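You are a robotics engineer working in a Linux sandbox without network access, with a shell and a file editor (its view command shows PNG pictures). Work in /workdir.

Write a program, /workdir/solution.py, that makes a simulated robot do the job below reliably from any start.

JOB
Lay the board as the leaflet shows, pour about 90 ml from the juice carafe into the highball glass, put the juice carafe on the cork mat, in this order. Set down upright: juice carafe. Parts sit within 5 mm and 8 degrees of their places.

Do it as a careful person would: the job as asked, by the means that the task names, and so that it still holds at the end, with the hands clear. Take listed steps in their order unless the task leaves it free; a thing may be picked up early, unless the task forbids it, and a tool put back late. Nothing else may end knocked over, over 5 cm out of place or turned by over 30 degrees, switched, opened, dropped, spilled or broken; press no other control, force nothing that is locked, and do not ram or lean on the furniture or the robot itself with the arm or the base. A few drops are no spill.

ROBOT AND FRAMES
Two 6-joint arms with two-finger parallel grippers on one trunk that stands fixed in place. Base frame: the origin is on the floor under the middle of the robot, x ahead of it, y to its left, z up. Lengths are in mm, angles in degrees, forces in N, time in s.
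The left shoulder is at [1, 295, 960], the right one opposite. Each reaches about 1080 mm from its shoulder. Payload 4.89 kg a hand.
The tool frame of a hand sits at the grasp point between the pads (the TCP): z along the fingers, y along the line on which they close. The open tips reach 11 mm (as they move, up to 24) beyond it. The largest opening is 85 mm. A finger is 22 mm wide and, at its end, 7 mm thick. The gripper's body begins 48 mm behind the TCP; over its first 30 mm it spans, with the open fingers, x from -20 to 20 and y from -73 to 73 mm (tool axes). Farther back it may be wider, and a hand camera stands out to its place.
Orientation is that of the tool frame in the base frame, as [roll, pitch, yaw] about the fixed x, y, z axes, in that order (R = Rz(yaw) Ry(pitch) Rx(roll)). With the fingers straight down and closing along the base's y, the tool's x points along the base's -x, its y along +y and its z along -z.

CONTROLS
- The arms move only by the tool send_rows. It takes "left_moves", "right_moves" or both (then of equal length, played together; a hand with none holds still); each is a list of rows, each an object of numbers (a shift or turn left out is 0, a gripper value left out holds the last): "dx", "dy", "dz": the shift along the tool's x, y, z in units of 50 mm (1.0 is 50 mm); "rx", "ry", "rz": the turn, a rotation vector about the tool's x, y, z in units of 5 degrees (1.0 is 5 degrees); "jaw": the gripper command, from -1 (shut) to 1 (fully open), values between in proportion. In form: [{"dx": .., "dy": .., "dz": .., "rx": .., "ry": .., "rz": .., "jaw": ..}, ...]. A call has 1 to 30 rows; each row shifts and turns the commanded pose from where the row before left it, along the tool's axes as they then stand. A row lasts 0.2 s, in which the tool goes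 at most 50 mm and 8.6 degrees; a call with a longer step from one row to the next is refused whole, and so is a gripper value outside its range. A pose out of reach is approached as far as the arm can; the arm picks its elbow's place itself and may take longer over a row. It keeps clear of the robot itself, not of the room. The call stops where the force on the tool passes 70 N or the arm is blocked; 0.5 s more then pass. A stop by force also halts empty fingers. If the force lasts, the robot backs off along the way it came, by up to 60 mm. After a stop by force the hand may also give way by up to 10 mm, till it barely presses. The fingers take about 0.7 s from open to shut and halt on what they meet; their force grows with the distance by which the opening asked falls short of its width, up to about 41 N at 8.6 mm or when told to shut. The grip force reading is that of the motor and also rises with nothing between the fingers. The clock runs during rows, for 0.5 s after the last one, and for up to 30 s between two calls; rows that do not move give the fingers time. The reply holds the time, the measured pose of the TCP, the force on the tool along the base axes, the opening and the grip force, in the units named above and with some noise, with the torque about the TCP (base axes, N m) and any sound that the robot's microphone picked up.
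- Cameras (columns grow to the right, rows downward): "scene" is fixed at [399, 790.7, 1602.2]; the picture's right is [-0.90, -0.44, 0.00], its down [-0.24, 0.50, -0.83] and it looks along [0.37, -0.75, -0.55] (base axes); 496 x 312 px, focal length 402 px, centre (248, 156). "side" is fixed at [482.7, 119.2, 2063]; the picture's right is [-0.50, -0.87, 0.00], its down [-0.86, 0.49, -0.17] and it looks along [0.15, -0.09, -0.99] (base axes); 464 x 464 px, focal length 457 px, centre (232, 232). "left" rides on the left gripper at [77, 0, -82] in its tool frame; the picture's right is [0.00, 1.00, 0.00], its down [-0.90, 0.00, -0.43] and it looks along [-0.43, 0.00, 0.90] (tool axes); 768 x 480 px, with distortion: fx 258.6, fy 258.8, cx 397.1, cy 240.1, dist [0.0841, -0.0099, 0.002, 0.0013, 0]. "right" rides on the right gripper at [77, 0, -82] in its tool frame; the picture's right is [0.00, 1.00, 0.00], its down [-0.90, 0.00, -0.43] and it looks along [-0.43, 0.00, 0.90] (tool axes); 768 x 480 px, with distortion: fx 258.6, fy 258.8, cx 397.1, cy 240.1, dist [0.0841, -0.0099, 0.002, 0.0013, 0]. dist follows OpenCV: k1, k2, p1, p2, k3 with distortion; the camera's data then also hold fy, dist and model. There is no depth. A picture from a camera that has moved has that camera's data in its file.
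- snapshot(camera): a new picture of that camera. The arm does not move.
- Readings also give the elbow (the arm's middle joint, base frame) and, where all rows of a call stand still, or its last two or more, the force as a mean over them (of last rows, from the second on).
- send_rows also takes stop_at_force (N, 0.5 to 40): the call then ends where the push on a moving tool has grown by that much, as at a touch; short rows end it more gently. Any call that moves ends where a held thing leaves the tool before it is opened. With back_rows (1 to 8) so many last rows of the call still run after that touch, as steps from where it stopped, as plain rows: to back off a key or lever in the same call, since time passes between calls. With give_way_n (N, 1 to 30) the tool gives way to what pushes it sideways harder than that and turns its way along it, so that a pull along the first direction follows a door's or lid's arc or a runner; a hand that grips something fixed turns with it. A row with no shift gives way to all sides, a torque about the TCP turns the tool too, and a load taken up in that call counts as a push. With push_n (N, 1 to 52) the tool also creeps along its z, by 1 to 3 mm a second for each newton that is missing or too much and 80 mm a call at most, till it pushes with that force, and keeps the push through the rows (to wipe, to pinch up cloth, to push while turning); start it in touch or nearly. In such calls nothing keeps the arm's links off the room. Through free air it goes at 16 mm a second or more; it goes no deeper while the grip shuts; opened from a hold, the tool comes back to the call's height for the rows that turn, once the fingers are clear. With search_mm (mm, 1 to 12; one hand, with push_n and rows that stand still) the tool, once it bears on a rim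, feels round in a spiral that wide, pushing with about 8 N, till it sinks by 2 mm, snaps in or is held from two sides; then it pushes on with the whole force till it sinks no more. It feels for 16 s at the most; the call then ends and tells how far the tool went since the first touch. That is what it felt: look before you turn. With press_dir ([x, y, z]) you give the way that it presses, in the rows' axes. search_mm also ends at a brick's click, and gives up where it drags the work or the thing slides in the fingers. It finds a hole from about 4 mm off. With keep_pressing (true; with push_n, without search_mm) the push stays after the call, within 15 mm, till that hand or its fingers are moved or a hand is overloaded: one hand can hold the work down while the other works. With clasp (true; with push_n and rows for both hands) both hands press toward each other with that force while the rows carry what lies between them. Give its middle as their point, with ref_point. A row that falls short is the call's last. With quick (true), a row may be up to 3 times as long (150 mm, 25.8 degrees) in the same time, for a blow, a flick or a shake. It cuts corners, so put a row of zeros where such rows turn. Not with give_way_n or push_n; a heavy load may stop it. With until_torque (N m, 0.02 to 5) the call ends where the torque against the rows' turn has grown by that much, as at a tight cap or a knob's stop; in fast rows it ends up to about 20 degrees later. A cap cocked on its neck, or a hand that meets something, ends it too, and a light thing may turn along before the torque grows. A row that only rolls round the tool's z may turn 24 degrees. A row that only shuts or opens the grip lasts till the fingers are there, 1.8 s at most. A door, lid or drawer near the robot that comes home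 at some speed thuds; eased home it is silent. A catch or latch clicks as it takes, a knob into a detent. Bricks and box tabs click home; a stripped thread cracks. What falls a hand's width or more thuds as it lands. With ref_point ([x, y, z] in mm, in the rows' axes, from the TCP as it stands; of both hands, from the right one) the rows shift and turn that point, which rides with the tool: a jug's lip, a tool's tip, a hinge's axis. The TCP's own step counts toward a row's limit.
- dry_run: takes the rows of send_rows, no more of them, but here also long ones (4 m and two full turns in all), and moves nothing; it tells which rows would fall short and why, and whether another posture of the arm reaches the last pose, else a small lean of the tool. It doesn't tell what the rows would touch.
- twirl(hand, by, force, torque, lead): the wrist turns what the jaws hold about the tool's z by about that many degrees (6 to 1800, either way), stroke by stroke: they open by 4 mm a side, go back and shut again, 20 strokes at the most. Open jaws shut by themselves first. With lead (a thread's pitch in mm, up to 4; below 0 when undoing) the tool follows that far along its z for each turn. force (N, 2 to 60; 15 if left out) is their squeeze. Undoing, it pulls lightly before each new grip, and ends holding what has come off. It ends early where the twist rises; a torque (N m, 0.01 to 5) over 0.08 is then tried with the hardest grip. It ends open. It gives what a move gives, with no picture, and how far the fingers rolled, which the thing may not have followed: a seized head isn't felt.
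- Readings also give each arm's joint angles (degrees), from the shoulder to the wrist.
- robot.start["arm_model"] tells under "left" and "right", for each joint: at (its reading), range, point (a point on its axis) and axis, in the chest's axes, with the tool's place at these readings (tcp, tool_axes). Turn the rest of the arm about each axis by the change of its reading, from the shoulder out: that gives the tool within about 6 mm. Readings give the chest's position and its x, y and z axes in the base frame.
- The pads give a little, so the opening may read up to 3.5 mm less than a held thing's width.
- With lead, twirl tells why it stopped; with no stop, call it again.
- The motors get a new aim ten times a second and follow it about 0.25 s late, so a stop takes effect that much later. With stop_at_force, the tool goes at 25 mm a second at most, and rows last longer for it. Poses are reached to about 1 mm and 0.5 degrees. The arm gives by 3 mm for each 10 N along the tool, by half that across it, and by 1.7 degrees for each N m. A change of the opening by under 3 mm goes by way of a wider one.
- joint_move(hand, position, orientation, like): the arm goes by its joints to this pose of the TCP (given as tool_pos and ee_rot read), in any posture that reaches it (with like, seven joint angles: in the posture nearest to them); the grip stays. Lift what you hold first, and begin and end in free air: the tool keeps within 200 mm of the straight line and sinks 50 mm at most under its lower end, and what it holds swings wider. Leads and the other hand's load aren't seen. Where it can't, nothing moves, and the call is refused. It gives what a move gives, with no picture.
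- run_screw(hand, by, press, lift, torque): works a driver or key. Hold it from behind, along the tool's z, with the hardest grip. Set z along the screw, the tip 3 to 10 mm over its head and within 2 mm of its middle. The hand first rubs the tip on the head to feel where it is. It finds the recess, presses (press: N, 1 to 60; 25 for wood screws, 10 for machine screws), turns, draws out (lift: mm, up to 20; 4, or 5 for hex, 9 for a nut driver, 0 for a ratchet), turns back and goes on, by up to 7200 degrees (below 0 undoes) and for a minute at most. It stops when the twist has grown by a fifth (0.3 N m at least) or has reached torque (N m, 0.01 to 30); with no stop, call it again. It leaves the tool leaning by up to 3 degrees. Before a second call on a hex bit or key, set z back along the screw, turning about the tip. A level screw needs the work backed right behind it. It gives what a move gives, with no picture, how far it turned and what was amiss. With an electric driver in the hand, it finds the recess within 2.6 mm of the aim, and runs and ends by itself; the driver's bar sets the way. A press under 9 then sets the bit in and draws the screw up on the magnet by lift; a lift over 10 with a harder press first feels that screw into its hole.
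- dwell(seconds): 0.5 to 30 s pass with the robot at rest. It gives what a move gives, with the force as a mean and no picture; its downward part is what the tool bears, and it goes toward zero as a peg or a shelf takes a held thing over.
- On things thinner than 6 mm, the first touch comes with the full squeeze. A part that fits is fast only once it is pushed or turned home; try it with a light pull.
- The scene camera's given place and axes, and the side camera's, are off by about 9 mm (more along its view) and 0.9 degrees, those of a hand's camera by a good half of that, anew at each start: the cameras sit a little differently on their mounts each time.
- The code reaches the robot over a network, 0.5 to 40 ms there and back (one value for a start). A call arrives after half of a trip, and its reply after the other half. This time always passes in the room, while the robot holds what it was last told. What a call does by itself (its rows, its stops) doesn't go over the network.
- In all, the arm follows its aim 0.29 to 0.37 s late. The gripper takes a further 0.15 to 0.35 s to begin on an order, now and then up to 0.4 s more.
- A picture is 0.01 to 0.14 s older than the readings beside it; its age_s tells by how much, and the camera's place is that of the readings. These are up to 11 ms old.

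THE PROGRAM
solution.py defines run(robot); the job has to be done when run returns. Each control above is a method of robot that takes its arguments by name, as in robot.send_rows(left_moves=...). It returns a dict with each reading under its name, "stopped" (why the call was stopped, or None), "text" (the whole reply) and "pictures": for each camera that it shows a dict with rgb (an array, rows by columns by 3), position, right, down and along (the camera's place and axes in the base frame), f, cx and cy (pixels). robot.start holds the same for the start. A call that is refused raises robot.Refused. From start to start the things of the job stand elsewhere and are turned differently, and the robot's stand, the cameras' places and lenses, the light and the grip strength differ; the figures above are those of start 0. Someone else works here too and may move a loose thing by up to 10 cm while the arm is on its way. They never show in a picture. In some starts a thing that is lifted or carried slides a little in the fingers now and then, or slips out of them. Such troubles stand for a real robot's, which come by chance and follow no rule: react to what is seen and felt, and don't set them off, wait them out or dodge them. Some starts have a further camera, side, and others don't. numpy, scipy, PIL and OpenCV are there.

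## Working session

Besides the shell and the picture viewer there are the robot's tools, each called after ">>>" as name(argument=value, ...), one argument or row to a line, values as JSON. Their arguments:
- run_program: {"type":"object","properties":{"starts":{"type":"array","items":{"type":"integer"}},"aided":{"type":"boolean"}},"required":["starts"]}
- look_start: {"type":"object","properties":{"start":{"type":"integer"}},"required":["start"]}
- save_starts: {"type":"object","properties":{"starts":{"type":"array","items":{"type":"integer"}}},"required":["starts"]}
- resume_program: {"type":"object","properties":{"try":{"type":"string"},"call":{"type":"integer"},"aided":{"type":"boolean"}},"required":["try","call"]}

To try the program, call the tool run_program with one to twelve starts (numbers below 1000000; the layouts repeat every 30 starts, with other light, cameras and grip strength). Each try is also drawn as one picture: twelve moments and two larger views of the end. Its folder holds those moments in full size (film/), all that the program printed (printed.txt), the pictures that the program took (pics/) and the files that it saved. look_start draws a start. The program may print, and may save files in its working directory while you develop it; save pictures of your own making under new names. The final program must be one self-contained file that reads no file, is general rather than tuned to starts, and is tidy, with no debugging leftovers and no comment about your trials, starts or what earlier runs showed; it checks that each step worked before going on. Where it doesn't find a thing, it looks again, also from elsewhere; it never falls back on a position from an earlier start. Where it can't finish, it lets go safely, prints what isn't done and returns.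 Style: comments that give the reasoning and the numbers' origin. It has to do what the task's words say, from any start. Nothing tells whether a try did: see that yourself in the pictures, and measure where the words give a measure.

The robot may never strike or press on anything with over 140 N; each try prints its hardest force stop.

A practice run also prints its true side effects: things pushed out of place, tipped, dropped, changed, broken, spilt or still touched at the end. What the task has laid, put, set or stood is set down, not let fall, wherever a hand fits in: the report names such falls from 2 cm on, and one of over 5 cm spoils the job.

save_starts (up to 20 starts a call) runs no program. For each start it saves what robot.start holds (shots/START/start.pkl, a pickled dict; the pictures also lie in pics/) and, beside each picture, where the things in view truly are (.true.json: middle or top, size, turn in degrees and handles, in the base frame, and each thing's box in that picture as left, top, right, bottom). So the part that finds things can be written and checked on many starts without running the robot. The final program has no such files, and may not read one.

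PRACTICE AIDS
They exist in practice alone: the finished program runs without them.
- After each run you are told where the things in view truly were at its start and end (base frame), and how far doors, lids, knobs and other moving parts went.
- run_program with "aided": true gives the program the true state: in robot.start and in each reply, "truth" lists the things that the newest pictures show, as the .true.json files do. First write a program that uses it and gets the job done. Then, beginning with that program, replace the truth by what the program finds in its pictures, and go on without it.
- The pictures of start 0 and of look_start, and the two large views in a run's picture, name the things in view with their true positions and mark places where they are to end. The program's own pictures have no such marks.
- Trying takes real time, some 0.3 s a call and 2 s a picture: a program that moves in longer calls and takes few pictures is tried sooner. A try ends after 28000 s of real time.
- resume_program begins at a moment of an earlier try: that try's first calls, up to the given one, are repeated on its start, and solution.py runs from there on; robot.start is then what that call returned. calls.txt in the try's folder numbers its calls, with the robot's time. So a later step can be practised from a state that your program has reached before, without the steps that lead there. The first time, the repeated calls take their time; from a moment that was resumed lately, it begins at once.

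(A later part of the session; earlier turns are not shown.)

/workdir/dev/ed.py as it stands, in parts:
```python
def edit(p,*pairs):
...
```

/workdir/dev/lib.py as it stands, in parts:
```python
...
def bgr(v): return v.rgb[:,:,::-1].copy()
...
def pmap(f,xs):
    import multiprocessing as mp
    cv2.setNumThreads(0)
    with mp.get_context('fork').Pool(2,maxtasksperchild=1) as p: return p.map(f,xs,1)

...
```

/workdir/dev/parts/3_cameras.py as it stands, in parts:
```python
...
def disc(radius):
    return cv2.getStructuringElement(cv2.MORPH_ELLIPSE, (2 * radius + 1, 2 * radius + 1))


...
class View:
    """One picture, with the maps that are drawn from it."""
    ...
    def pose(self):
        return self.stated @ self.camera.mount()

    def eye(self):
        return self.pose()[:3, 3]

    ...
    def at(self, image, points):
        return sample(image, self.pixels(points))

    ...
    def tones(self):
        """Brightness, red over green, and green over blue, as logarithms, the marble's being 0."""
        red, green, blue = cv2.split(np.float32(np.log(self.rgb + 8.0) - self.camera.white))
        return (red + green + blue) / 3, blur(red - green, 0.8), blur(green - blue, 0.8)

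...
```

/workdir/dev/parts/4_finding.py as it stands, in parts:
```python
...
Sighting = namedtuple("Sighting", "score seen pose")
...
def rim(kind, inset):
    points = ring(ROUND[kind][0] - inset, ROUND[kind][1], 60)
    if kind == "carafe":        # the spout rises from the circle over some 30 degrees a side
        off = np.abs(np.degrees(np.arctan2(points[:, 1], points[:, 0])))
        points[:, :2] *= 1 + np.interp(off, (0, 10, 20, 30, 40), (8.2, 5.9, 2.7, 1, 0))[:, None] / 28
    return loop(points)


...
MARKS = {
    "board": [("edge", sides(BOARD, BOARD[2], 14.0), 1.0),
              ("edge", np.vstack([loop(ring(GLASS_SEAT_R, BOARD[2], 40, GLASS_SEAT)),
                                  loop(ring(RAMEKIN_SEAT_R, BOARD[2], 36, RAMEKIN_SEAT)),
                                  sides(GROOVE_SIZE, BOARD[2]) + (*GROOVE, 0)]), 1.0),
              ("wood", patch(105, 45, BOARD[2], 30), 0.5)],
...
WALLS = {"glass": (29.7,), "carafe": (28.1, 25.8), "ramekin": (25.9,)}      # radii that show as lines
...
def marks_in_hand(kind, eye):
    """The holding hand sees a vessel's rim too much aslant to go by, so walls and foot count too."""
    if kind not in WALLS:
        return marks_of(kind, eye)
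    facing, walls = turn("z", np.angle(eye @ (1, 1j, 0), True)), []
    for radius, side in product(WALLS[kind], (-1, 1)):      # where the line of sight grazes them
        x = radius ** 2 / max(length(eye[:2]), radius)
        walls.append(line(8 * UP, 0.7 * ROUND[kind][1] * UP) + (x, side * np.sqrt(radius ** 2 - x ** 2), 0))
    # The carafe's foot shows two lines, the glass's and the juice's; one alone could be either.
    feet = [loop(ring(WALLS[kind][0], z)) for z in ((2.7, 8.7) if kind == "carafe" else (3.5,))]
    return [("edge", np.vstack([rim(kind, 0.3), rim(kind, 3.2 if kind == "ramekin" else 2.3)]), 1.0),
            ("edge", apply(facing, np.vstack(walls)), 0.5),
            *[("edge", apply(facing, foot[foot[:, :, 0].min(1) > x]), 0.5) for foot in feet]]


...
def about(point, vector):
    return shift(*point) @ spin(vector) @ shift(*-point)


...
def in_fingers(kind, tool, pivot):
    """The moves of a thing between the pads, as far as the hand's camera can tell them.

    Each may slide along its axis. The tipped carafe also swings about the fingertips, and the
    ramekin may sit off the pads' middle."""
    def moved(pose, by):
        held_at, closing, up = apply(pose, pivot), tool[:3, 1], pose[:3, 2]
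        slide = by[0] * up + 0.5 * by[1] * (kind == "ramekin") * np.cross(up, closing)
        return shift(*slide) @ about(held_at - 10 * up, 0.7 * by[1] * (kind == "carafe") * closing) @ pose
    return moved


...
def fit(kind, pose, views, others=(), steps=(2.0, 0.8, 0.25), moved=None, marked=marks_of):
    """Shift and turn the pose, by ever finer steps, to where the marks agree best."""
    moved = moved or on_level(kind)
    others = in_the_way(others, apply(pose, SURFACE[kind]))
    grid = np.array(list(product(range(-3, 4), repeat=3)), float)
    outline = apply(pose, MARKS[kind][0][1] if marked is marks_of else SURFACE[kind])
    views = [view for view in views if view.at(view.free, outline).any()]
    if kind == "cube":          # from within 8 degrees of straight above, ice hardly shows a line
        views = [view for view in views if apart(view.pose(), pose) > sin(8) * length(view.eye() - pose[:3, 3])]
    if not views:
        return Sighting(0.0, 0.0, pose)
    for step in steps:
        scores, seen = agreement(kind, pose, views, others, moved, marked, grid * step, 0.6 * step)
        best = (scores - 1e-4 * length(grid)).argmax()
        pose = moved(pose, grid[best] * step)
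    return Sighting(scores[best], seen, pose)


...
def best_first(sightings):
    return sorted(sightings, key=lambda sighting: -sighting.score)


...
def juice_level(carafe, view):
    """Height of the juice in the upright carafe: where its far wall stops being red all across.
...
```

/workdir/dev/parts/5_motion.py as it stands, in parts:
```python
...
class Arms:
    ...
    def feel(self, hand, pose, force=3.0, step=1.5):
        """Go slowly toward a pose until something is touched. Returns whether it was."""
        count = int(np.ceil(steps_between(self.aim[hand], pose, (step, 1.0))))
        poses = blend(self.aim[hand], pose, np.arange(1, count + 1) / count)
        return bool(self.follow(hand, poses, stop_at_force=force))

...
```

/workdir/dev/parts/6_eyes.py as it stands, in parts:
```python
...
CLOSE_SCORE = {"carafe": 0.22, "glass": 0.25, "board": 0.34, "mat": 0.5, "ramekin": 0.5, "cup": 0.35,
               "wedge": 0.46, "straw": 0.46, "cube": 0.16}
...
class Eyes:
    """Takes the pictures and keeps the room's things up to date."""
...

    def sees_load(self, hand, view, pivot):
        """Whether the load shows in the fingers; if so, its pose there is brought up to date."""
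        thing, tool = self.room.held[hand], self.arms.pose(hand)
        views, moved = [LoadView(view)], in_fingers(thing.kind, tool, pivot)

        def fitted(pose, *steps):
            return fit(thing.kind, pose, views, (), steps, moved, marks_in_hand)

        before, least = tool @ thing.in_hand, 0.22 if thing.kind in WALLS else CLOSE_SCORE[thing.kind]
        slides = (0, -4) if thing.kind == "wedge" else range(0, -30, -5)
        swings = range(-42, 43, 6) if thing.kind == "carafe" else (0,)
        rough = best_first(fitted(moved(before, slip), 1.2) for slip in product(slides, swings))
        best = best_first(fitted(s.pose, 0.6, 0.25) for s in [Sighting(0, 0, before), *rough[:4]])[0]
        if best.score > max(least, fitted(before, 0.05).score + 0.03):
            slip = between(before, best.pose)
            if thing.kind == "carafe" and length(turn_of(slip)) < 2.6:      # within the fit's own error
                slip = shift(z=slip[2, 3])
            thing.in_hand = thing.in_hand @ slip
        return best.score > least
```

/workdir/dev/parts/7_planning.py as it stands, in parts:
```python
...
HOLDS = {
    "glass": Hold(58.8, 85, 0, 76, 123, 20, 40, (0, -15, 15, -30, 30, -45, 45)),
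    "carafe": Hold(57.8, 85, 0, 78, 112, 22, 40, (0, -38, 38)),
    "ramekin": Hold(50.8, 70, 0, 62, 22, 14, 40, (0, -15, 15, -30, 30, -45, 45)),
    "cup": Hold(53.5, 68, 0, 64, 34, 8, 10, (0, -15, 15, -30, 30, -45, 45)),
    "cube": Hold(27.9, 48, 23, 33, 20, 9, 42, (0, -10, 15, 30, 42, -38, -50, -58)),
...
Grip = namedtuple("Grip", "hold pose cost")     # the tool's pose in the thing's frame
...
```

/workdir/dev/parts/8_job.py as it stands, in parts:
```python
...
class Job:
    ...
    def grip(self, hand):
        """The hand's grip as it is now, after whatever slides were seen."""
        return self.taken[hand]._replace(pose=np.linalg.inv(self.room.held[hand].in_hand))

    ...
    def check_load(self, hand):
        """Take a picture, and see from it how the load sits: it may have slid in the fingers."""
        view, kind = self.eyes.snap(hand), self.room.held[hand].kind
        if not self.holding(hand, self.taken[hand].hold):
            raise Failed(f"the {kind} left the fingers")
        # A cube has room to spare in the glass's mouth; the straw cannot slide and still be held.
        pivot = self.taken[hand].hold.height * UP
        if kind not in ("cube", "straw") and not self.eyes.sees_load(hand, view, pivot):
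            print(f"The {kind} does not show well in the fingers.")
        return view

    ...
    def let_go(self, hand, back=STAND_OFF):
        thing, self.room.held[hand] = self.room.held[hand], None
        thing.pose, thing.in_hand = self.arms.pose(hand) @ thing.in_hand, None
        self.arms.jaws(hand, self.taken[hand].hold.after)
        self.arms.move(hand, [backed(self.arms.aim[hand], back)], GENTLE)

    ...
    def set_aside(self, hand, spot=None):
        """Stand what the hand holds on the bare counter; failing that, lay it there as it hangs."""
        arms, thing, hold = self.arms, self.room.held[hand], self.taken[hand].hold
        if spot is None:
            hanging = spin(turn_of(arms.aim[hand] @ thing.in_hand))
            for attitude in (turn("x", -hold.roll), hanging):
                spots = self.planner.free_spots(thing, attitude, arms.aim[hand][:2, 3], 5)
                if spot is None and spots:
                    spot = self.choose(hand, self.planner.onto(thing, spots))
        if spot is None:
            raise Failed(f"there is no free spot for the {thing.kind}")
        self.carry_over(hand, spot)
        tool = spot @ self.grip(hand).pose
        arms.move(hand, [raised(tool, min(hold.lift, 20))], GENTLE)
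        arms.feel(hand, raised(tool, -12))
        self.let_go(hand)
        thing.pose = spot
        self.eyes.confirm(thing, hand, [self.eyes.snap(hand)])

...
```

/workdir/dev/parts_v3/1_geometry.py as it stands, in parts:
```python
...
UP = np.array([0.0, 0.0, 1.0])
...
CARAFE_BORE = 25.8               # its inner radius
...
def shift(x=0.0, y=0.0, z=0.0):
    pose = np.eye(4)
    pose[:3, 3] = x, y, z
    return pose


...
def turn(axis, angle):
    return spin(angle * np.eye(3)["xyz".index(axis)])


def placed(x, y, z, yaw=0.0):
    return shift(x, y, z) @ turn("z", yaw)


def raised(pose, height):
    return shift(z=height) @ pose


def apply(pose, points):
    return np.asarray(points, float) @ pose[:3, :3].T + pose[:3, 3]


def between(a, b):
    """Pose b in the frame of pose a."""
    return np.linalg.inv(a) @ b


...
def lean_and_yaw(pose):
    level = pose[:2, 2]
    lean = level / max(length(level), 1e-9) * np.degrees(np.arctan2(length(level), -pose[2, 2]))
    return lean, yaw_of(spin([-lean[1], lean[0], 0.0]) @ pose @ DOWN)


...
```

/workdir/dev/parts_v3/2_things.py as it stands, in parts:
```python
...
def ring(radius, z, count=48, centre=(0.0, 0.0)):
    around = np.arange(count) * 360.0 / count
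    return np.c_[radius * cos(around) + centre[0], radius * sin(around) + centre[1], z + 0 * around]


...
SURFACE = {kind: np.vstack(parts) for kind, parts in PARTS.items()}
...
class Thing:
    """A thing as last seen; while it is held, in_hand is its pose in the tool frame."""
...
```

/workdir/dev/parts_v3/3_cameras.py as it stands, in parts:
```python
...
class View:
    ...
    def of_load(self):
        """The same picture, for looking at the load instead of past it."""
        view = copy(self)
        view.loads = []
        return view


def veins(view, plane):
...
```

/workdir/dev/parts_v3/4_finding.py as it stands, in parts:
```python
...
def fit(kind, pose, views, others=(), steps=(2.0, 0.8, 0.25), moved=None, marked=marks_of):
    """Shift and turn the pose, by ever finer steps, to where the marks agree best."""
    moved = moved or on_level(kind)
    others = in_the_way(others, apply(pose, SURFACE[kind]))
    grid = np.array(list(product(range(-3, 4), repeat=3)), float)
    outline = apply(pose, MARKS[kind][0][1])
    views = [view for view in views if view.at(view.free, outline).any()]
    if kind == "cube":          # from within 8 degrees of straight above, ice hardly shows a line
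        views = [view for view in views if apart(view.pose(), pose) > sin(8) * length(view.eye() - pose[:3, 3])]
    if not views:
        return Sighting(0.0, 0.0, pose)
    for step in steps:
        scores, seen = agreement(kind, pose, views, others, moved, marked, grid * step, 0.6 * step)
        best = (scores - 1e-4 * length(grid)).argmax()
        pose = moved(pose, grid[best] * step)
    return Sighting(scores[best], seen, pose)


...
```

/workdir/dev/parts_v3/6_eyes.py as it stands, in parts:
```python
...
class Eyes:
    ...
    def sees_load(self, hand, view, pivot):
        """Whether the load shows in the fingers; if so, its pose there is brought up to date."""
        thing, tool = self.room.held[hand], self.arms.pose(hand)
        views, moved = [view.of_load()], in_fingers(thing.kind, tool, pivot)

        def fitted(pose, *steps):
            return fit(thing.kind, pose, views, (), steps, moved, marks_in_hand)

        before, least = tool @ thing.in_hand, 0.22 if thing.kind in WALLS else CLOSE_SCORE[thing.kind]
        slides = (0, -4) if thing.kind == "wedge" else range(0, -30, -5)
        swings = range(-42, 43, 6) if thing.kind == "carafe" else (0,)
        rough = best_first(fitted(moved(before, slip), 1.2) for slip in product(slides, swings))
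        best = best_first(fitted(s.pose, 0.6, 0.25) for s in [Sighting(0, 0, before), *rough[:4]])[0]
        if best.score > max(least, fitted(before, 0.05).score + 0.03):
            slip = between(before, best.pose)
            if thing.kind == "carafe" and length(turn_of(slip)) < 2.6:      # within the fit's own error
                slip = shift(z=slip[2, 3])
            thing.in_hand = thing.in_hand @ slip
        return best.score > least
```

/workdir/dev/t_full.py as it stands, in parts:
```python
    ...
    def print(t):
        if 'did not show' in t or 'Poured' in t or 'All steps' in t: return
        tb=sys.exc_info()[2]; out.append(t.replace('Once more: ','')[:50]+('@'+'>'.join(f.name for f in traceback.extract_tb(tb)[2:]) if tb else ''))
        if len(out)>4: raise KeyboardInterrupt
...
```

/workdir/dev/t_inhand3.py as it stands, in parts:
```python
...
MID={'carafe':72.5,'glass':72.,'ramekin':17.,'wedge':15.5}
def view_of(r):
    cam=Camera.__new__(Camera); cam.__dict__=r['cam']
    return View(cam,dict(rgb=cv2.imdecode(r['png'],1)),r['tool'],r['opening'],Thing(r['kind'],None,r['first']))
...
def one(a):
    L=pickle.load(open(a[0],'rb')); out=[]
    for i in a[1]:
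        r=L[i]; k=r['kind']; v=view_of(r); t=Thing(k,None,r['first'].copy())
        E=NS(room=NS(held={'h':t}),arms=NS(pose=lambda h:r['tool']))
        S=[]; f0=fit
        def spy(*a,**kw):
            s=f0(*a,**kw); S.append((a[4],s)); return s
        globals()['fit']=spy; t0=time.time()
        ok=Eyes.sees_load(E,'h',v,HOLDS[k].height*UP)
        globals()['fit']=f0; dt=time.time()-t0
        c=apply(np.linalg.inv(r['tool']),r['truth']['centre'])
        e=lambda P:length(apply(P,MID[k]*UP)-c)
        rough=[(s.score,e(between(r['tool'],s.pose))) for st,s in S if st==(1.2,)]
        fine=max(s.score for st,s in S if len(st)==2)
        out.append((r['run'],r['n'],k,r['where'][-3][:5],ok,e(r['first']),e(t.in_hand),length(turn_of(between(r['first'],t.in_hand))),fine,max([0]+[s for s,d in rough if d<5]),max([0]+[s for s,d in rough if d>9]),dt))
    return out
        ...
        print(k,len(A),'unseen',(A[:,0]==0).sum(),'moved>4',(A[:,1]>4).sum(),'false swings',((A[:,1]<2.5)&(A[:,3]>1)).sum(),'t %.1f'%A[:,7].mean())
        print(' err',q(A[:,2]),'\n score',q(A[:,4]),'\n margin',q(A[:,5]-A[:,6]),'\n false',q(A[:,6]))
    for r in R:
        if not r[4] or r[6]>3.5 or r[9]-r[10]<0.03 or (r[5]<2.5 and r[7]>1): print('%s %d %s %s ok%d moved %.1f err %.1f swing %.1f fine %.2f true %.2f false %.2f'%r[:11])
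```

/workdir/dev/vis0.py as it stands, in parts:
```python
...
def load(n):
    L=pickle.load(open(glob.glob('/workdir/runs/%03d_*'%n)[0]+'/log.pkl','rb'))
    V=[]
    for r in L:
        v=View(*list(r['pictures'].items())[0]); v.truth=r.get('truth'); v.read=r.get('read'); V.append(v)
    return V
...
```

View /workdir/v/show.png

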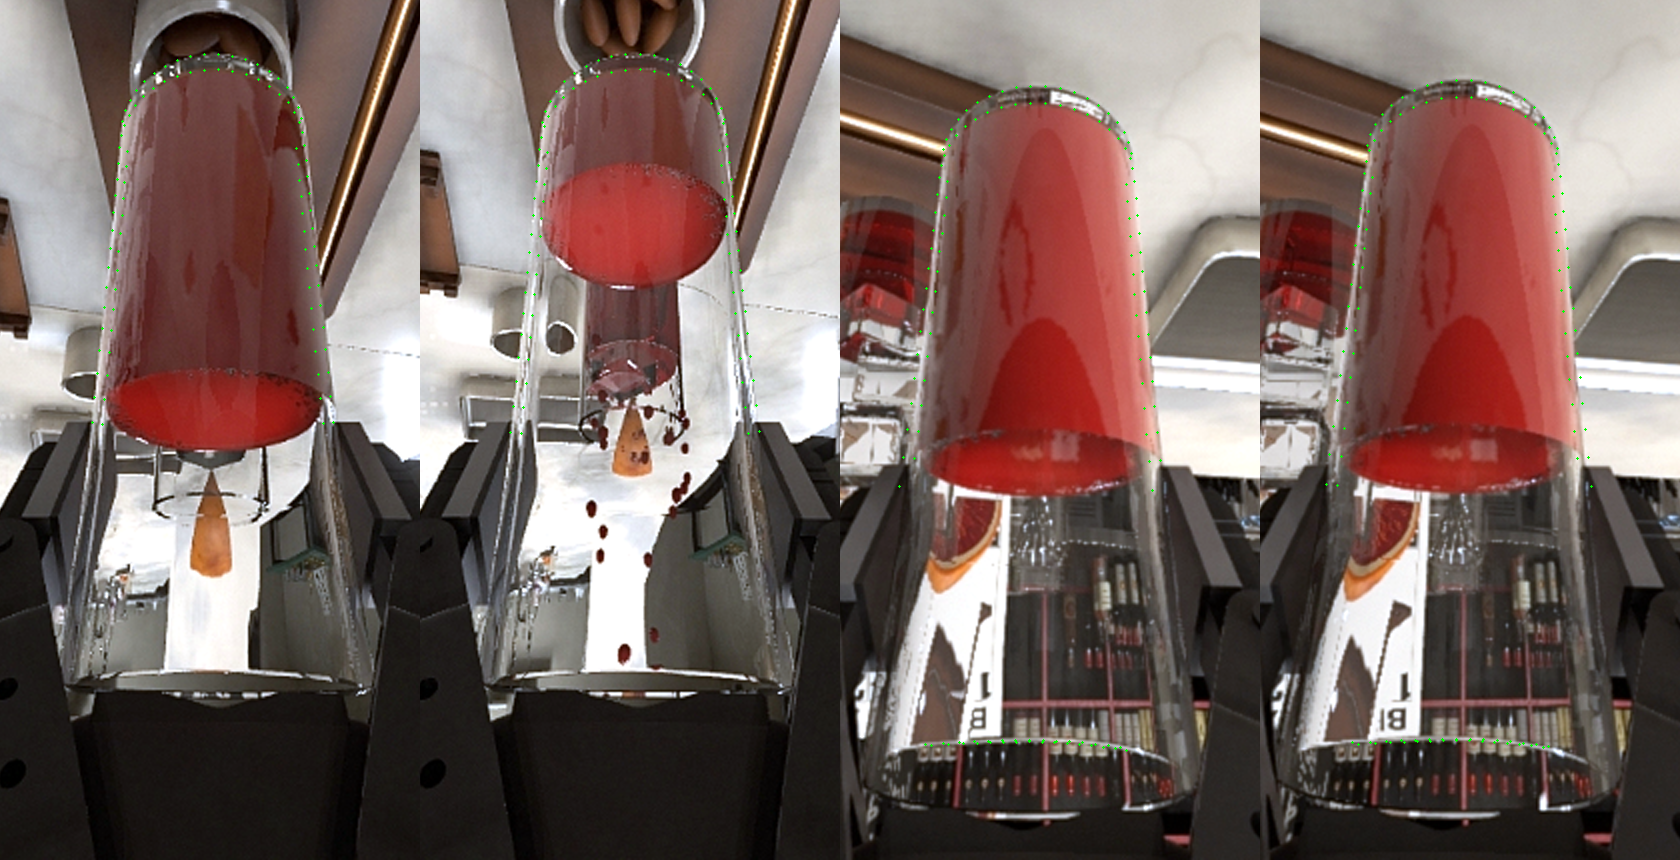

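```bash
cd /workdir; cp dev/parts_v3/* dev/parts/; python3 - <<'E'
import sys; sys.path.insert(0,'dev'); from ed import edit
edit('3',('''        """The same picture, for looking at the load instead of past it."""
        view = copy(self)
        view.loads = []
''','''        """The same picture, for looking at the load instead of past it.

        A vessel's rim shows right beside the gripper's body, so the margin round that is given up."""
        view = copy(self)
        view.loads, view.free = [], cv2.dilate(self.free, disc(11))
'''))
edit('4',('''    outline = apply(pose, MARKS[kind][0][1])
    views = [view for view in views if view.at(view.free, outline).any()]
''','''    outline = apply(pose, MARKS[kind][0][1] if marked is marks_of else SURFACE[kind])
    views = [view for view in views if view.at(view.free, outline).any()]
'''),
('''    return [("edge", np.vstack([rim(kind, 0.3), rim(kind, 3.2 if kind == "ramekin" else 2.3)]), 1.0),
            ("edge", apply(facing, np.vstack(walls)), 0.5),
            *[("edge", apply(facing, foot[foot[:, :, 0].min(1) > x]), 0.5) for foot in feet]]
''','''    marks = [("edge", np.vstack([rim(kind, 0.3), rim(kind, 3.2 if kind == "ramekin" else 2.3)]), 1.0),
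             ("edge", apply(facing, np.vstack(walls)), 0.5),
             *[("edge", apply(facing, foot[foot[:, :, 0].min(1) > x]), 0.5) for foot in feet]]
    if kind == "carafe":        # other things have round edges too, but only here does the red end
        near_side = apply(facing @ turn("z", -40), ring(CARAFE_BORE, 0, 36)[:9])
        marks += [("juice", near_side + 14 * UP, 0.4), ("juice", near_side, -0.4)]
    return marks
'''),
('''    Each may slide along its axis. The tipped carafe also swings about the fingertips, and the
    ramekin may sit off the pads' middle."""
    def moved(pose, by):
        held_at, closing, up = apply(pose, pivot), tool[:3, 1], pose[:3, 2]
        slide = by[0] * up + 0.5 * by[1] * (kind == "ramekin") * np.cross(up, closing)
        return shift(*slide) @ about(held_at - 10 * up, 0.7 * by[1] * (kind == "carafe") * closing) @ pose
''','''    Each may slide along its axis, and the ramekin may sit off the pads' middle. The carafe swings
    about the fingertips; its small shift to the side takes up what the camera's place is off by."""
    def moved(pose, by):
        closing, up = tool[:3, 1], pose[:3, 2]
        if kind == "carafe":
            return about(pivot, 0.7 * by[1] * closing) @ shift(*by[0] * up + 0.4 * by[2] * closing) @ pose
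        return shift(*by[0] * up + 0.5 * by[1] * (kind == "ramekin") * np.cross(up, closing)) @ pose
'''))
edit('6',('''    def sees_load(self, hand, view, pivot):''','''    def sees_load(self, hand, view, grip):'''),
('''        views, moved = [view.of_load()], in_fingers(thing.kind, tool, pivot)
''','''        taken, before = tool @ np.linalg.inv(grip.pose), tool @ thing.in_hand
        views, moved = [view.of_load()], in_fingers(thing.kind, tool, apply(taken, (grip.hold.height - 10) * UP))
'''),
('''        before, least = tool @ thing.in_hand, 0.22 if thing.kind in WALLS else CLOSE_SCORE[thing.kind]
''','''        least = 0.22 if thing.kind in WALLS else CLOSE_SCORE[thing.kind]
'''),
('''        rough = best_first(fitted(moved(before, slip), 1.2) for slip in product(slides, swings))
        best = best_first(fitted(s.pose, 0.6, 0.25) for s in [Sighting(0, 0, before), *rough[:4]])[0]
''','''        rough = best_first(fitted(moved(taken, slip), 1.2) for slip in product(slides, swings, [0]))
        best, near = best_first(fitted(s.pose, 0.6, 0.25) for s in rough[:4])[0], fitted(before, 0.6, 0.25)
        if best.score < near.score + MARGIN:
            best = near
'''))
edit('8',('''        pivot = self.taken[hand].hold.height * UP
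        if kind not in ("cube", "straw") and not self.eyes.sees_load(hand, view, pivot):''','''        if kind not in ("cube", "straw") and not self.eyes.sees_load(hand, view, self.taken[hand]):'''),
('''        arms.feel(hand, raised(tool, -12))
        self.let_go(hand)''','''        arms.feel(hand, raised(tool, -40))
        self.let_go(hand)'''))
s=open('dev/t_inhand3.py').read()
s=s.replace("ok=Eyes.sees_load(E,'h',v,HOLDS[k].height*UP)","ok=Eyes.sees_load(E,'h',v,Grip(HOLDS[k],np.linalg.inv(r['first']),0))")
s=s.replace("r=L[i]; k=r['kind'];","""r=L[i]; k=r['kind']
        if PERTURB:
            rng=np.random.default_rng(r['n']+i); u=rng.random(); sl=rng.uniform(0,20)*(u<.66); sw=rng.uniform(-25,25)*(u>.33)*(k=='carafe')
            P=r['first']; pv=apply(P,(HOLDS[k].height-10-sl*0)*UP); P=about(pv,sw*np.array([0,1.,0]))@P; r['first']=shift(*sl*P[:3,2])@P; r['sl']=sl
        pass;""").replace("Grip(HOLDS[k],","Grip(HOLDS[k]._replace(height=HOLDS[k].height-r.get('sl',0)),")
s=s.replace("def view_of","PERTURB=int(os.environ.get('P',0)); MARGIN=float(os.environ.get('M',.05))\ndef view_of")
s=s.replace("if d>9]),dt))","if d>9]),dt,max(s.score for st,s in S[:-2] if len(st)==2)-S[-2][1].score))")
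s=s.replace("'\\n false',q(A[:,6]))","'\\n false',q(A[:,6]),'\\n gain unmoved',q(A[A[:,1]<2.5,8]),'\\n gain moved',q(A[A[:,1]>4,8]) if (A[:,1]>4).any() else 0)")
s=s.replace("false %.2f'%r[:11])","false %.2f'%r[:11],'gain %.2f'%r[12])")
open('dev/t_inhand3.py','w').write(s)
E
time python3 dev/t_inhand3.py carafe 4;  time P=1 python3 dev/t_inhand3.py carafe 4
```

```text
carafe 253 unseen 0 moved>4 4 false swings 3 t 1.3
 err [0.09 0.34 0.53 1.03 2.06 2.57 2.97] 
 score [0.3  0.35 0.38 0.47 0.54 0.58 0.61] 
 margin [-0.01  0.03  0.06  0.1   0.15  0.18  0.21] 
 false [0.15 0.19 0.21 0.26 0.32 0.35 0.37] 
 gain unmoved [-0.01 -0.   -0.    0.    0.01  0.05  0.11] 
 gain moved [0.11 0.12 0.15 0.26 0.28 0.29 0.29]
021_start253 275 carafe carry ok1 moved 1.1 err 1.0 swing 0.0 fine 0.36 true 0.25 false 0.23 gain 0.00
029_start355 278 carafe gauge ok1 moved 7.1 err 2.5 swing 10.1 fine 0.30 true 0.24 false 0.22 gain 0.24
041_start133 286 carafe carry ok1 moved 1.5 err 1.0 swing 0.0 fine 0.43 true 0.36 false 0.34 gain 0.00
041_start344 263 carafe carry ok1 moved 1.4 err 1.5 swing 0.0 fine 0.37 true 0.32 false 0.31 gain 0.01
041_start344 307 carafe gauge ok1 moved 1.8 err 0.9 swing 3.4 fine 0.47 true 0.35 false 0.23 gain 0.11
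041_start344 319 carafe gauge ok1 moved 1.9 err 0.8 swing 3.2 fine 0.44 true 0.33 false 0.23 gain 0.09
048_start361 285 carafe gauge ok1 moved 1.3 err 0.8 swing 0.0 fine 0.41 true 0.33 false 0.34 gain 0.00
048_start382 294 carafe carry ok1 moved 0.6 err 2.5 swing 2.7 fine 0.46 true 0.39 false 0.23 gain 0.10
carafe 253 unseen 0 moved>4 220 false swings 6 t 1.3
 err [0.13 0.33 0.57 1.04 2.13 3.05 6.75] 
 score [0.3  0.34 0.38 0.47 0.54 0.58 0.61] 
 margin [0.01 0.03 0.07 0.11 0.16 0.19 0.22] 
 false [0.16 0.18 0.21 0.26 0.32 0.36 0.37] 
 gain unmoved [-0.01 -0.   -0.    0.02  0.17  0.21  0.21] 
 gain moved [0.   0.07 0.15 0.32 0.44 0.5  0.54]
017_start89 273 carafe lower ok1 moved 2.2 err 0.5 swing 4.9 fine 0.58 true 0.47 false 0.34 gain 0.19
018_start114 295 carafe carry ok1 moved 1.9 err 0.3 swing 2.9 fine 0.40 true 0.32 false 0.23 gain 0.06
018_start136 251 carafe carry ok1 moved 1.6 err 0.6 swing 2.8 fine 0.35 true 0.28 false 0.16 gain 0.13
021_start246 320 carafe carry ok1 moved 5.4 err 4.6 swing 0.0 fine 0.40 true 0.34 false 0.28 gain 0.00
021_start253 275 carafe carry ok1 moved 17.8 err 3.1 swing 17.0 fine 0.33 true 0.28 false 0.26 gain 0.13
021_start253 312 carafe gauge ok1 moved 18.2 err 0.8 swing 0.0 fine 0.36 true 0.26 false 0.25 gain 0.14
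021_start265 241 carafe carry ok1 moved 2.2 err 0.6 swing 5.2 fine 0.35 true 0.29 false 0.21 gain 0.21
029_start351 343 carafe gauge ok1 moved 20.4 err 1.6 swing 17.0 fine 0.39 true 0.30 false 0.27 gain 0.33
029_start355 314 carafe carry ok1 moved 15.7 err 4.4 swing 0.0 fine 0.43 true 0.34 false 0.22 gain 0.28
039_start127 262 carafe gauge ok1 moved 2.5 err 1.0 swing 4.4 fine 0.48 true 0.38 false 0.23 gain 0.13
039_start305 248 carafe gauge ok1 moved 2.3 err 0.8 swing 3.6 fine 0.55 true 0.44 false 0.29 gain 0.16
041_start133 286 carafe carry ok1 moved 6.6 err 0.7 swing 12.6 fine 0.43 true 0.35 false 0.34 gain 0.42
041_start344 263 carafe carry ok1 moved 9.2 err 6.7 swing 0.0 fine 0.38 true 0.34 false 0.29 gain 0.05
048_start361 285 carafe gauge ok1 moved 0.2 err 0.9 swing 0.0 fine 0.41 true 0.34 false 0.31 gain 0.00
real	2m43.852s
user	5m16.213s
sys	0m3.845s

real	2m44.179s
user	5m16.497s
sys	0m4.247s
```

```bash
cd /workdir; sed -i 's/k=r\[.kind.\]$/k=r["kind"]/' dev/t_inhand3.py; time python3 dev/t_inhand3.py glass,ramekin,wedge 0 | cut -c1-150; cat > /tmp/nodil.py <<'E'
def _ol(self):
    view = copy(self); view.loads = []; return view
View.of_load=_ol
E
python3 dev/t_inhand3.py glass,ramekin,wedge 0 /tmp/nodil.py | cut -c1-150
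```

```text
glass 175 unseen 0 moved>4 3 false swings 0 t 0.2
 err [0.33 0.39 0.69 1.2  2.12 2.88 3.41] 
 score [0.25 0.32 0.4  0.53 0.63 0.67 0.72] 
 margin [0.07 0.1  0.14 0.19 0.25 0.27 0.29] 
 false [0.1  0.13 0.15 0.19 0.26 0.3  0.38] 
 gain unmoved [-0.02 -0.   -0.    0.    0.01  0.05  0.07] 
 gain moved [0.26 0.27 0.29 0.44 0.46 0.46 0.46]
ramekin 141 unseen 0 moved>4 19 false swings 0 t 0.2
 err [0.12 0.24 0.34 0.56 0.98 1.24 1.29] 
 score [0.44 0.5  0.57 0.65 0.72 0.74 0.75] 
 margin [0.06 0.09 0.13 0.19 0.24 0.27 0.28] 
 false [0.16 0.16 0.18 0.24 0.29 0.33 0.41] 
 gain unmoved [-0.   -0.   -0.    0.    0.    0.03  0.13] 
 gain moved [0.14 0.14 0.15 0.15 0.16 0.17 0.17]
wedge 194 unseen 10 moved>4 2 false swings 0 t 0.2
 err [ 0.15  0.39  0.69  1.48  2.88  3.95 12.59] 
 score [0.04 0.41 0.56 0.65 0.72 0.75 0.82] 
 margin [-0.03  0.17  0.51  0.58  0.63  0.66  0.71] 
 false [0.   0.   0.   0.   0.   0.   0.03] 
 gain unmoved [-0.01 -0.    0.    0.    0.    0.03  0.07] 
 gain moved [-0.01 -0.01 -0.    0.03  0.06  0.07  0.07]
018_start114 204 wedge carry ok1 moved 0.7 err 6.1 swing 0.0 fine 0.82 true 0.70 false 0.00 gain 0.07
018_start115 162 wedge carry ok0 moved 2.7 err 2.7 swing 0.0 fine 0.46 true 0.00 false 0.00 gain 0.01
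018_start115 166 wedge lower ok0 moved 2.9 err 2.9 swing 0.0 fine 0.45 true 0.00 false 0.00 gain 0.01
018_start115 171 wedge lower ok0 moved 3.0 err 3.0 swing 0.0 fine 0.45 true 0.00 false 0.00 gain 0.01
018_start124 172 wedge carry ok0 moved 3.6 err 3.6 swing 0.0 fine 0.46 true 0.41 false 0.00 gain 0.00
018_start124 189 wedge carry ok0 moved 3.9 err 3.9 swing 0.0 fine 0.28 true 0.22 false 0.00 gain 0.03
018_start124 193 wedge lower ok0 moved 4.1 err 4.1 swing 0.0 fine 0.27 true 0.20 false 0.00 gain 0.07
018_start124 198 wedge lower ok0 moved 3.7 err 3.7 swing 0.0 fine 0.27 true 0.21 false 0.00 gain 0.08
021_start244 176 wedge carry ok0 moved 2.3 err 2.3 swing 0.0 fine 0.43 true 0.39 false 0.00 gain 0.00
021_start244 180 wedge lower ok0 moved 2.3 err 2.3 swing 0.0 fine 0.44 true 0.41 false 0.00 gain 0.00
021_start265 171 wedge carry ok1 moved 1.6 err 3.8 swing 0.0 fine 0.70 true 0.62 false 0.00 gain 0.02
021_start265 175 wedge lower ok1 moved 1.2 err 3.8 swing 0.0 fine 0.69 true 0.62 false 0.00 gain 0.02
022_start271 245 wedge carry ok0 moved 12.6 err 12.6 swing 0.0 fine 0.04 true 0.00 false 0.03 gain -0.01
029_start345 151 wedge carry ok1 moved 2.8 err 4.4 swing 0.0 fine 0.78 true 0.67 false 0.00 gain 0.00
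039_start355 153 wedge carry ok1 moved 3.9 err 3.9 swing 0.0 fine 0.51 true 0.48 false 0.00 gain -0.00
glass 175 unseen 0 moved>4 3 false swings 0 t 0.2
 err [0.33 0.44 0.68 1.33 2.93 4.28 5.08] 
 score [0.24 0.28 0.41 0.51 0.61 0.67 0.69] 
 margin [0.03 0.1  0.14 0.19 0.25 0.28 0.28] 
 false [0.08 0.12 0.14 0.18 0.25 0.3  0.38] 
 gain unmoved [-0.02 -0.    0.    0.    0.08  0.19  0.2 ] 
 gain moved [0.25 0.25 0.29 0.45 0.47 0.48 0.48]
ramekin 141 unseen 0 moved>4 19 false swings 0 t 0.2
 err [0.15 0.22 0.33 0.64 1.11 3.71 4.44] 
 score [0.39 0.42 0.44 0.5  0.55 0.63 0.73] 
 margin [-0.05 -0.04 -0.    0.11  0.17  0.21  0.23] 
 false [0.14 0.15 0.17 0.23 0.31 0.33 0.4 ] 
 gain unmoved [-0.   -0.   -0.    0.    0.02  0.1   0.19] 
 gain moved [0.13 0.13 0.14 0.15 0.17 0.17 0.17]
wedge 194 unseen 12 moved>4 2 false swings 0 t 0.1
 err [ 0.15  0.34  0.61  1.45  3.14  6.07 12.59] 
 score [0.05 0.35 0.51 0.64 0.75 0.78 0.85] 
 margin [-0.04  0.12  0.46  0.57  0.64  0.68  0.72] 
 false [0.   0.   0.   0.   0.   0.   0.04] 
 gain unmoved [-0.01 -0.   -0.    0.    0.01  0.06  0.11] 
 gain moved [0.   0.   0.01 0.04 0.06 0.07 0.07]
017_start85 162 wedge carry ok1 moved 1.3 err 5.1 swing 0.0 fine 0.59 true 0.52 false 0.00 gain 0.05
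017_start92 200 wedge carry ok0 moved 2.2 err 2.2 swing 0.0 fine 0.45 true 0.40 false 0.00 gain 0.00
017_start92 204 wedge lower ok0 moved 2.4 err 2.4 swing 0.0 fine 0.43 true 0.41 false 0.00 gain -0.00
018_start114 195 wedge carry ok1 moved 0.5 err 6.1 swing 0.0 fine 0.72 true 0.60 false 0.00 gain 0.07
018_start114 199 wedge lower ok1 moved 0.7 err 5.9 swing 0.0 fine 0.71 true 0.63 false 0.00 gain 0.05
018_start114 204 wedge carry ok1 moved 0.7 err 6.4 swing 0.0 fine 0.85 true 0.69 false 0.00 gain 0.11
018_start115 162 wedge carry ok0 moved 2.7 err 2.7 swing 0.0 fine 0.41 true 0.00 false 0.00 gain 0.07
018_start115 166 wedge lower ok0 moved 2.9 err 2.9 swing 0.0 fine 0.40 true 0.00 false 0.00 gain 0.05
018_start115 171 wedge lower ok0 moved 3.0 err 3.0 swing 0.0 fine 0.40 true 0.00 false 0.00 gain 0.06
018_start124 59 glass carry ok1 moved 1.3 err 4.8 swing 0.0 fine 0.41 true 0.34 false 0.21 gain 0.11
018_start124 63 glass lower ok1 moved 1.5 err 5.1 swing 0.0 fine 0.45 true 0.35 false 0.25 gain 0.11
018_start124 172 wedge carry ok1 moved 3.6 err 3.8 swing 0.0 fine 0.50 true 0.44 false 0.00 gain 0.00
018_start124 189 wedge carry ok0 moved 3.9 err 3.9 swing 0.0 fine 0.21 true 0.18 false 0.00 gain 0.01
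018_start124 193 wedge lower ok0 moved 4.1 err 4.1 swing 0.0 fine 0.19 true 0.14 false 0.00 gain 0.07
018_start124 198 wedge lower ok0 moved 3.7 err 3.7 swing 0.0 fine 0.16 true 0.15 false 0.00 gain 0.04
018_start133 220 ramekin lower ok1 moved 0.6 err 0.6 swing 0.0 fine 0.42 true 0.30 false 0.28 gain 0.00
021_start244 176 wedge carry ok1 moved 2.3 err 6.1 swing 0.0 fine 0.51 true 0.39 false 0.00 gain 0.07
021_start244 180 wedge lower ok1 moved 2.3 err 6.1 swing 0.0 fine 0.53 true 0.42 false 0.00 gain 0.07
021_start256 200 ramekin lower ok1 moved 0.9 err 4.1 swing 0.0 fine 0.56 true 0.41 false 0.26 gain 0.11
021_start263 307 ramekin carry ok1 moved 2.5 err 3.6 swing 0.0 fine 0.54 true 0.34 false 0.21 gain 0.06
021_start263 311 ramekin lower ok1 moved 2.2 err 4.2 swing 0.0 fine 0.53 true 0.38 false 0.25 gain 0.11
021_start265 171 wedge carry ok1 moved 1.6 err 3.8 swing 0.0 fine 0.67 true 0.59 false 0.00 gain 0.04
021_start265 175 wedge lower ok1 moved 1.2 err 3.8 swing 0.0 fine 0.68 true 0.59 false 0.00 gain 0.04
022_start271 311 ramekin lower ok1 moved 6.0 err 0.2 swing 0.0 fine 0.52 true 0.28 false 0.33 gain 0.17
022_start271 316 ramekin lower ok1 moved 6.2 err 0.3 swing 0.0 fine 0.50 true 0.27 false 0.30 gain 0.15
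022_start271 321 ramekin lower ok1 moved 6.2 err 0.3 swing 0.0 fine 0.52 true 0.27 false 0.32 gain 0.17
022_start271 326 ramekin lower ok1 moved 6.6 err 0.6 swing 0.0 fine 0.50 true 0.27 false 0.31 gain 0.15
022_start271 331 ramekin lower ok1 moved 6.0 err 0.4 swing 0.0 fine 0.50 true 0.27 false 0.25 gain 0.14
022_start271 336 ramekin lower ok1 moved 6.3 err 0.3 swing 0.0 fine 0.51 true 0.27 false 0.31 gain 0.16
022_start271 341 ramekin lower ok1 moved 6.1 err 0.6 swing 0.0 fine 0.51 true 0.27 false 0.33 gain 0.17
022_start271 346 ramekin lower ok1 moved 6.1 err 0.2 swing 0.0 fine 0.51 true 0.27 false 0.30 gain 0.16
022_start271 351 ramekin lower ok1 moved 6.0 err 0.5 swing 0.0 fine 0.51 true 0.27 false 0.27 gain 0.16
022_start271 356 ramekin lower ok1 moved 6.1 err 0.1 swing 0.0 fine 0.51 true 0.27 false 0.31 gain 0.16
022_start271 361 ramekin lower ok1 moved 5.8 err 0.3 swing 0.0 fine 0.51 true 0.27 false 0.27 gain 0.16
022_start271 366 ramekin lower ok1 moved 6.1 err 0.7 swing 0.0 fine 0.50 true 0.27 false 0.30 gain 0.15
022_start271 371 ramekin lower ok1 moved 6.2 err 0.5 swing 0.0 fine 0.50 true 0.27 false 0.30 gain 0.14
022_start271 376 ramekin lower ok1 moved 6.0 err 0.6 swing 0.0 fine 0.52 true 0.27 false 0.30 gain 0.16
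022_start271 381 ramekin lower ok1 moved 6.7 err 0.8 swing 0.0 fine 0.51 true 0.27 false 0.31 gain 0.15
022_start271 386 ramekin lower ok1 moved 6.6 err 0.8 swing 0.0 fine 0.51 true 0.27 false 0.31 gain 0.15
022_start271 391 ramekin lower ok1 moved 6.3 err 0.3 swing 0.0 fine 0.50 true 0.27 false 0.31 gain 0.15
022_start271 245 wedge carry ok0 moved 12.6 err 12.6 swing 0.0 fine 0.05 true 0.00 false 0.04 gain 0.00
022_start276 248 ramekin lower ok1 moved 0.8 err 0.8 swing 0.0 fine 0.39 true 0.28 false 0.27 gain -0.00
029_start345 151 wedge carry ok1 moved 2.8 err 4.4 swing 0.0 fine 0.79 true 0.68 false 0.00 gain 0.00
039_start355 153 wedge carry ok0 moved 3.9 err 3.9 swing 0.0 fine 0.37 true 0.36 false 0.00 gain 0.00
039_start355 157 wedge lower ok0 moved 3.1 err 3.1 swing 0.0 fine 0.37 true 0.37 false 0.00 gain 0.00
039_start78 49 glass carry ok1 moved 2.0 err 4.3 swing 0.0 fine 0.48 true 0.34 false 0.20 gain 0.19
039_start78 53 glass lower ok1 moved 1.9 err 4.0 swing 0.0 fine 0.48 true 0.36 false 0.21 gain 0.19
039_start78 58 glass lower ok1 moved 1.7 err 3.9 swing 0.0 fine 0.48 true 0.34 false 0.17 gain 0.20
039_start78 63 glass lower ok1 moved 2.0 err 4.2 swing 0.0 fine 0.47 true 0.35 false 0.19 gain 0.19
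039_start78 68 glass lower ok1 moved 2.1 err 4.1 swing 0.0 fine 0.51 true 0.36 false 0.20 gain 0.18
039_start78 73 glass lower ok1 moved 1.5 err 4.5 swing 0.0 fine 0.49 true 0.36 false 0.20 gain 0.18
039_start78 78 glass lower ok1 moved 2.2 err 3.9 swing 0.0 fine 0.48 true 0.36 false 0.21 gain 0.19
039_start78 83 glass lower ok1 moved 1.6 err 4.3 swing 0.0 fine 0.49 true 0.37 false 0.22 gain 0.19
039_start78 88 glass lower ok1 moved 1.9 err 4.1 swing 0.0 fine 0.46 true 0.36 false 0.15 gain 0.18
039_start78 262 ramekin carry ok1 moved 0.6 err 4.4 swing 0.0 fine 0.56 true 0.37 false 0.18 gain 0.09
041_start133 227 ramekin lower ok1 moved 0.9 err 0.6 swing 0.0 fine 0.49 true 0.33 false 0.32 gain 0.00
041_start355 49 glass carry ok1 moved 2.3 err 2.3 swing 0.0 fine 0.34 true 0.34 false 0.31 gain 0.01
048_start361 222 ramekin carry ok1 moved 2.7 err 0.8 swing 0.0 fine 0.46 true 0.28 false 0.26 gain 0.00
048_start361 226 ramekin lower ok1 moved 2.2 err 0.9 swing 0.0 fine 0.43 true 0.29 false 0.29 gain 0.00
048_start381 176 wedge lower ok1 moved 2.2 err 3.7 swing 0.0 fine 0.47 true 0.44 false 0.00 gain 0.06
048_start381 181 wedge lower ok0 moved 3.4 err 3.4 swing 0.0 fine 0.48 true 0.46 false 0.00 gain 0.05
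real	0m55.435s
user	1m37.663s
sys	0m9.964s
```

```bash
cd /workdir; cat > /tmp/lev.py <<'E'
__name__='x'
exec(open('/workdir/dev/t_inhand3.py').read())
__name__='__main__'
def two(f):
    L=[r for r in pickle.load(open(f,'rb')) if r['kind']=='carafe']
    I=[i for i,r in enumerate(L) if r['where'][-3]=='pour']
    if not I: return None
    L=[r for r in L[:I[0]] if r['where'][-3]=='gauge'][:3]; out=[]
    for r in L:
        k='carafe'; v=view_of(r); t=Thing(k,None,r['first'].copy())
        E=NS(room=NS(held={'h':t}),arms=NS(pose=lambda h:r['tool']))
        Eyes.sees_load(E,'h',v,Grip(HOLDS[k],np.linalg.inv(r['first']),0))
        B=r['tool']@r['first']; A=r['tool']@t.in_hand
        mv=in_fingers(k,r['tool'],apply(B,102*UP))
        s=fit(k,A,[v.of_load()],(),(.6,.25),lambda p,by:mv(p,np.multiply(by,(1,0,1))),marks_in_hand)
        s2=fit(k,A,[v.of_load()],(),(.6,.25),mv,marks_in_hand)
        C=B@shift(*apply(between(B,s2.pose),80*UP)-80*UP)
        T=shift(*(np.array(r['truth']['centre'])-apply(B,72.5*UP)))@B
        out.append([juice_level(P,v) or np.nan for P in (B,A,s.pose,C,T)])
    return f[8:-4],np.nanmedian(out,0)
R=[r for r in pmap(two,sorted(glob.glob('/tmp/ih/*.pkl'))) if r]
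A=np.array([r[1] for r in R]); print(len(A),np.nanmean(A,0),np.nanstd(A,0),np.nanstd(A-A[:,-1:],0))
print(' | '.join(r[0][-3:]+' '+' '.join('%.0f'%x for x in r[1]) for r in R))
E
time python3 /tmp/lev.py
```

```text
57 [92.21 91.41 91.44 91.35 92.  ] [1.11 0.56 0.51 0.43 0.49] [1.23 0.79 0.61 0.64 0.  ]
101 92 91 92 92 92 | 111 92 91 91 91 92 | t87 92 92 91 91 91 | t88 92 91 91 92 92 | t89 93 91 91 91 92 | t90 92 91 91 91 92 | t92 92 91 91 91 91 | t95 92 91 91 91 92 | 114 92 92 92 92 91 | 115 92 92 92 92 92 | 116 93 92 92 92 92 | 120 92 91 91 91 92 | 123 92 92 92 92 92 | 124 92 91 91 91 92 | 126 92 91 91 91 92 | 127 92 92 91 91 92 | 133 93 92 92 92 92 | 136 nan nan nan nan nan | 139 93 92 92 92 92 | 143 92 91 91 91 91 | 242 93 91 91 91 92 | 244 92 92 92 92 93 | 246 92 91 91 91 92 | 251 93 92 92 92 92 | 253 92 92 92 92 92 | 256 92 92 92 92 92 | 263 93 91 91 91 92 | 264 94 92 92 92 92 | 265 92 92 92 92 92 | 266 93 92 92 92 92 | 267 92 91 91 91 92 | 271 89 91 92 91 92 | 273 91 91 92 92 93 | 276 94 92 92 92 91 | 293 92 91 91 91 92 | 297 92 92 91 92 92 | 345 94 92 92 92 92 | 351 93 91 91 91 92 | 355 93 91 91 91 92 | 357 93 90 91 91 93 | 127 92 92 92 92 92 | 305 92 92 92 92 92 | 351 92 91 92 91 92 | t75 94 92 92 92 93 | t78 92 92 92 92 92 | 133 94 91 92 91 93 | 263 92 90 91 91 92 | 344 92 91 91 91 92 | 351 89 90 91 90 92 | 355 91 91 92 92 92 | 357 92 90 91 90 92 | t75 89 92 92 92 92 | 361 93 91 91 91 93 | 364 90 92 94 92 92 | 361 94 92 92 92 93 | 381 91 91 91 90 92 | 382 92 92 92 92 92/tmp/lev.py:20: RuntimeWarning: All-NaN slice encountered
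  return f[8:-4],np.nanmedian(out,0)

real	1m59.091s
user	3m29.155s
sys	0m5.478s
```

```bash
cd /workdir; cat > /tmp/l136.py <<'E'
__name__='x'
exec(open('/workdir/dev/t_inhand3.py').read())
L=[r for r in pickle.load(open('/tmp/ih/018_start136.pkl','rb')) if r['kind']=='carafe' and r['where'][-3]=='gauge']
ims=[]
for r in L:
    v=view_of(r); B=r['tool']@r['first']; ims.append(bgr(v)[:,270:530])
    heights = np.arange(15.0, 125.0, 2.)
    away = np.angle((B[:3, 3] - v.eye()) @ (1, 1j, 0), True)
    wall = apply(placed(*B[:3, 3], away - 60), ring(CARAFE_BORE, 0.0, 120)[:41])
    red = np.percentile(v.at(v.tones[1] - v.tones[2], wall + heights[:, None, None] * UP), 20, axis=1)
    print(r['n'],juice_level(B,v),lean_and_yaw(np.linalg.inv(r['first'])),(red*100).astype(int))
cv2.imwrite('v/show.png',np.hstack(ims[:6]))
E
python3 /tmp/l136.py
```

```text
255 None (array([-0.,  0.]), np.float64(0.0)) [32 33 34 41 43 42 41 41 43 44 44 46 48 48 48 48 48 50 51 51 51 54 55 56 55 57 57 54 51 48 46 48 38 16 24 32 27 21  8  7  1  1  1  0  0  0  0  0  0  0  0  0  0  0  0]
269 34.25 (array([-0.,  0.]), np.float64(0.0)) [47 48 49 50 47 45 43 41 37 30 20 10  6  5  5  5  5  6  7  7  6  6  7  7  8  8  7  7  6  5  5  7  7  5  8  7  6  5  5  6 10  8  6  3  1  1  1  0  0  0  0  0  0  0  0]
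273 34.5 (array([-0.,  0.]), np.float64(0.0)) [48 48 48 49 48 47 44 43 37 31 21 11  6  4  5  5  6  6  7  6  7  7  6  7  7  7  7  6  6  6  6  7  8  7  7  7  8  7  7  5  7  8  8  2  2  1  1  0  0  0  0  0  0 -1  0]
277 None (array([-0.,  0.]), np.float64(0.0)) [35 36 35 33 31 30 29 30 27 22 15 10  4  3  4  4  4  3  2  1  1  1  1  1  1  0  0  0  0  0  0  0  0  0 -1 -1 -1 -2 -2 -2 -2 -3 -2 -2 -2 -2 -2 -2 -2 -2 -2 -2 -2 -2 -2]
281 None (array([-0.,  0.]), np.float64(0.0)) [30 29 28 28 27 24 27 30 26 20 15 12  8  6  7  7  7  7  6  6  7  8  8  8  7  6  5  5  4  3  3  3  3  2  2  3  3  5  4  2  1  1  1  1  2  2  1  0  0 -1  0 -1 -1 -1  0]
```

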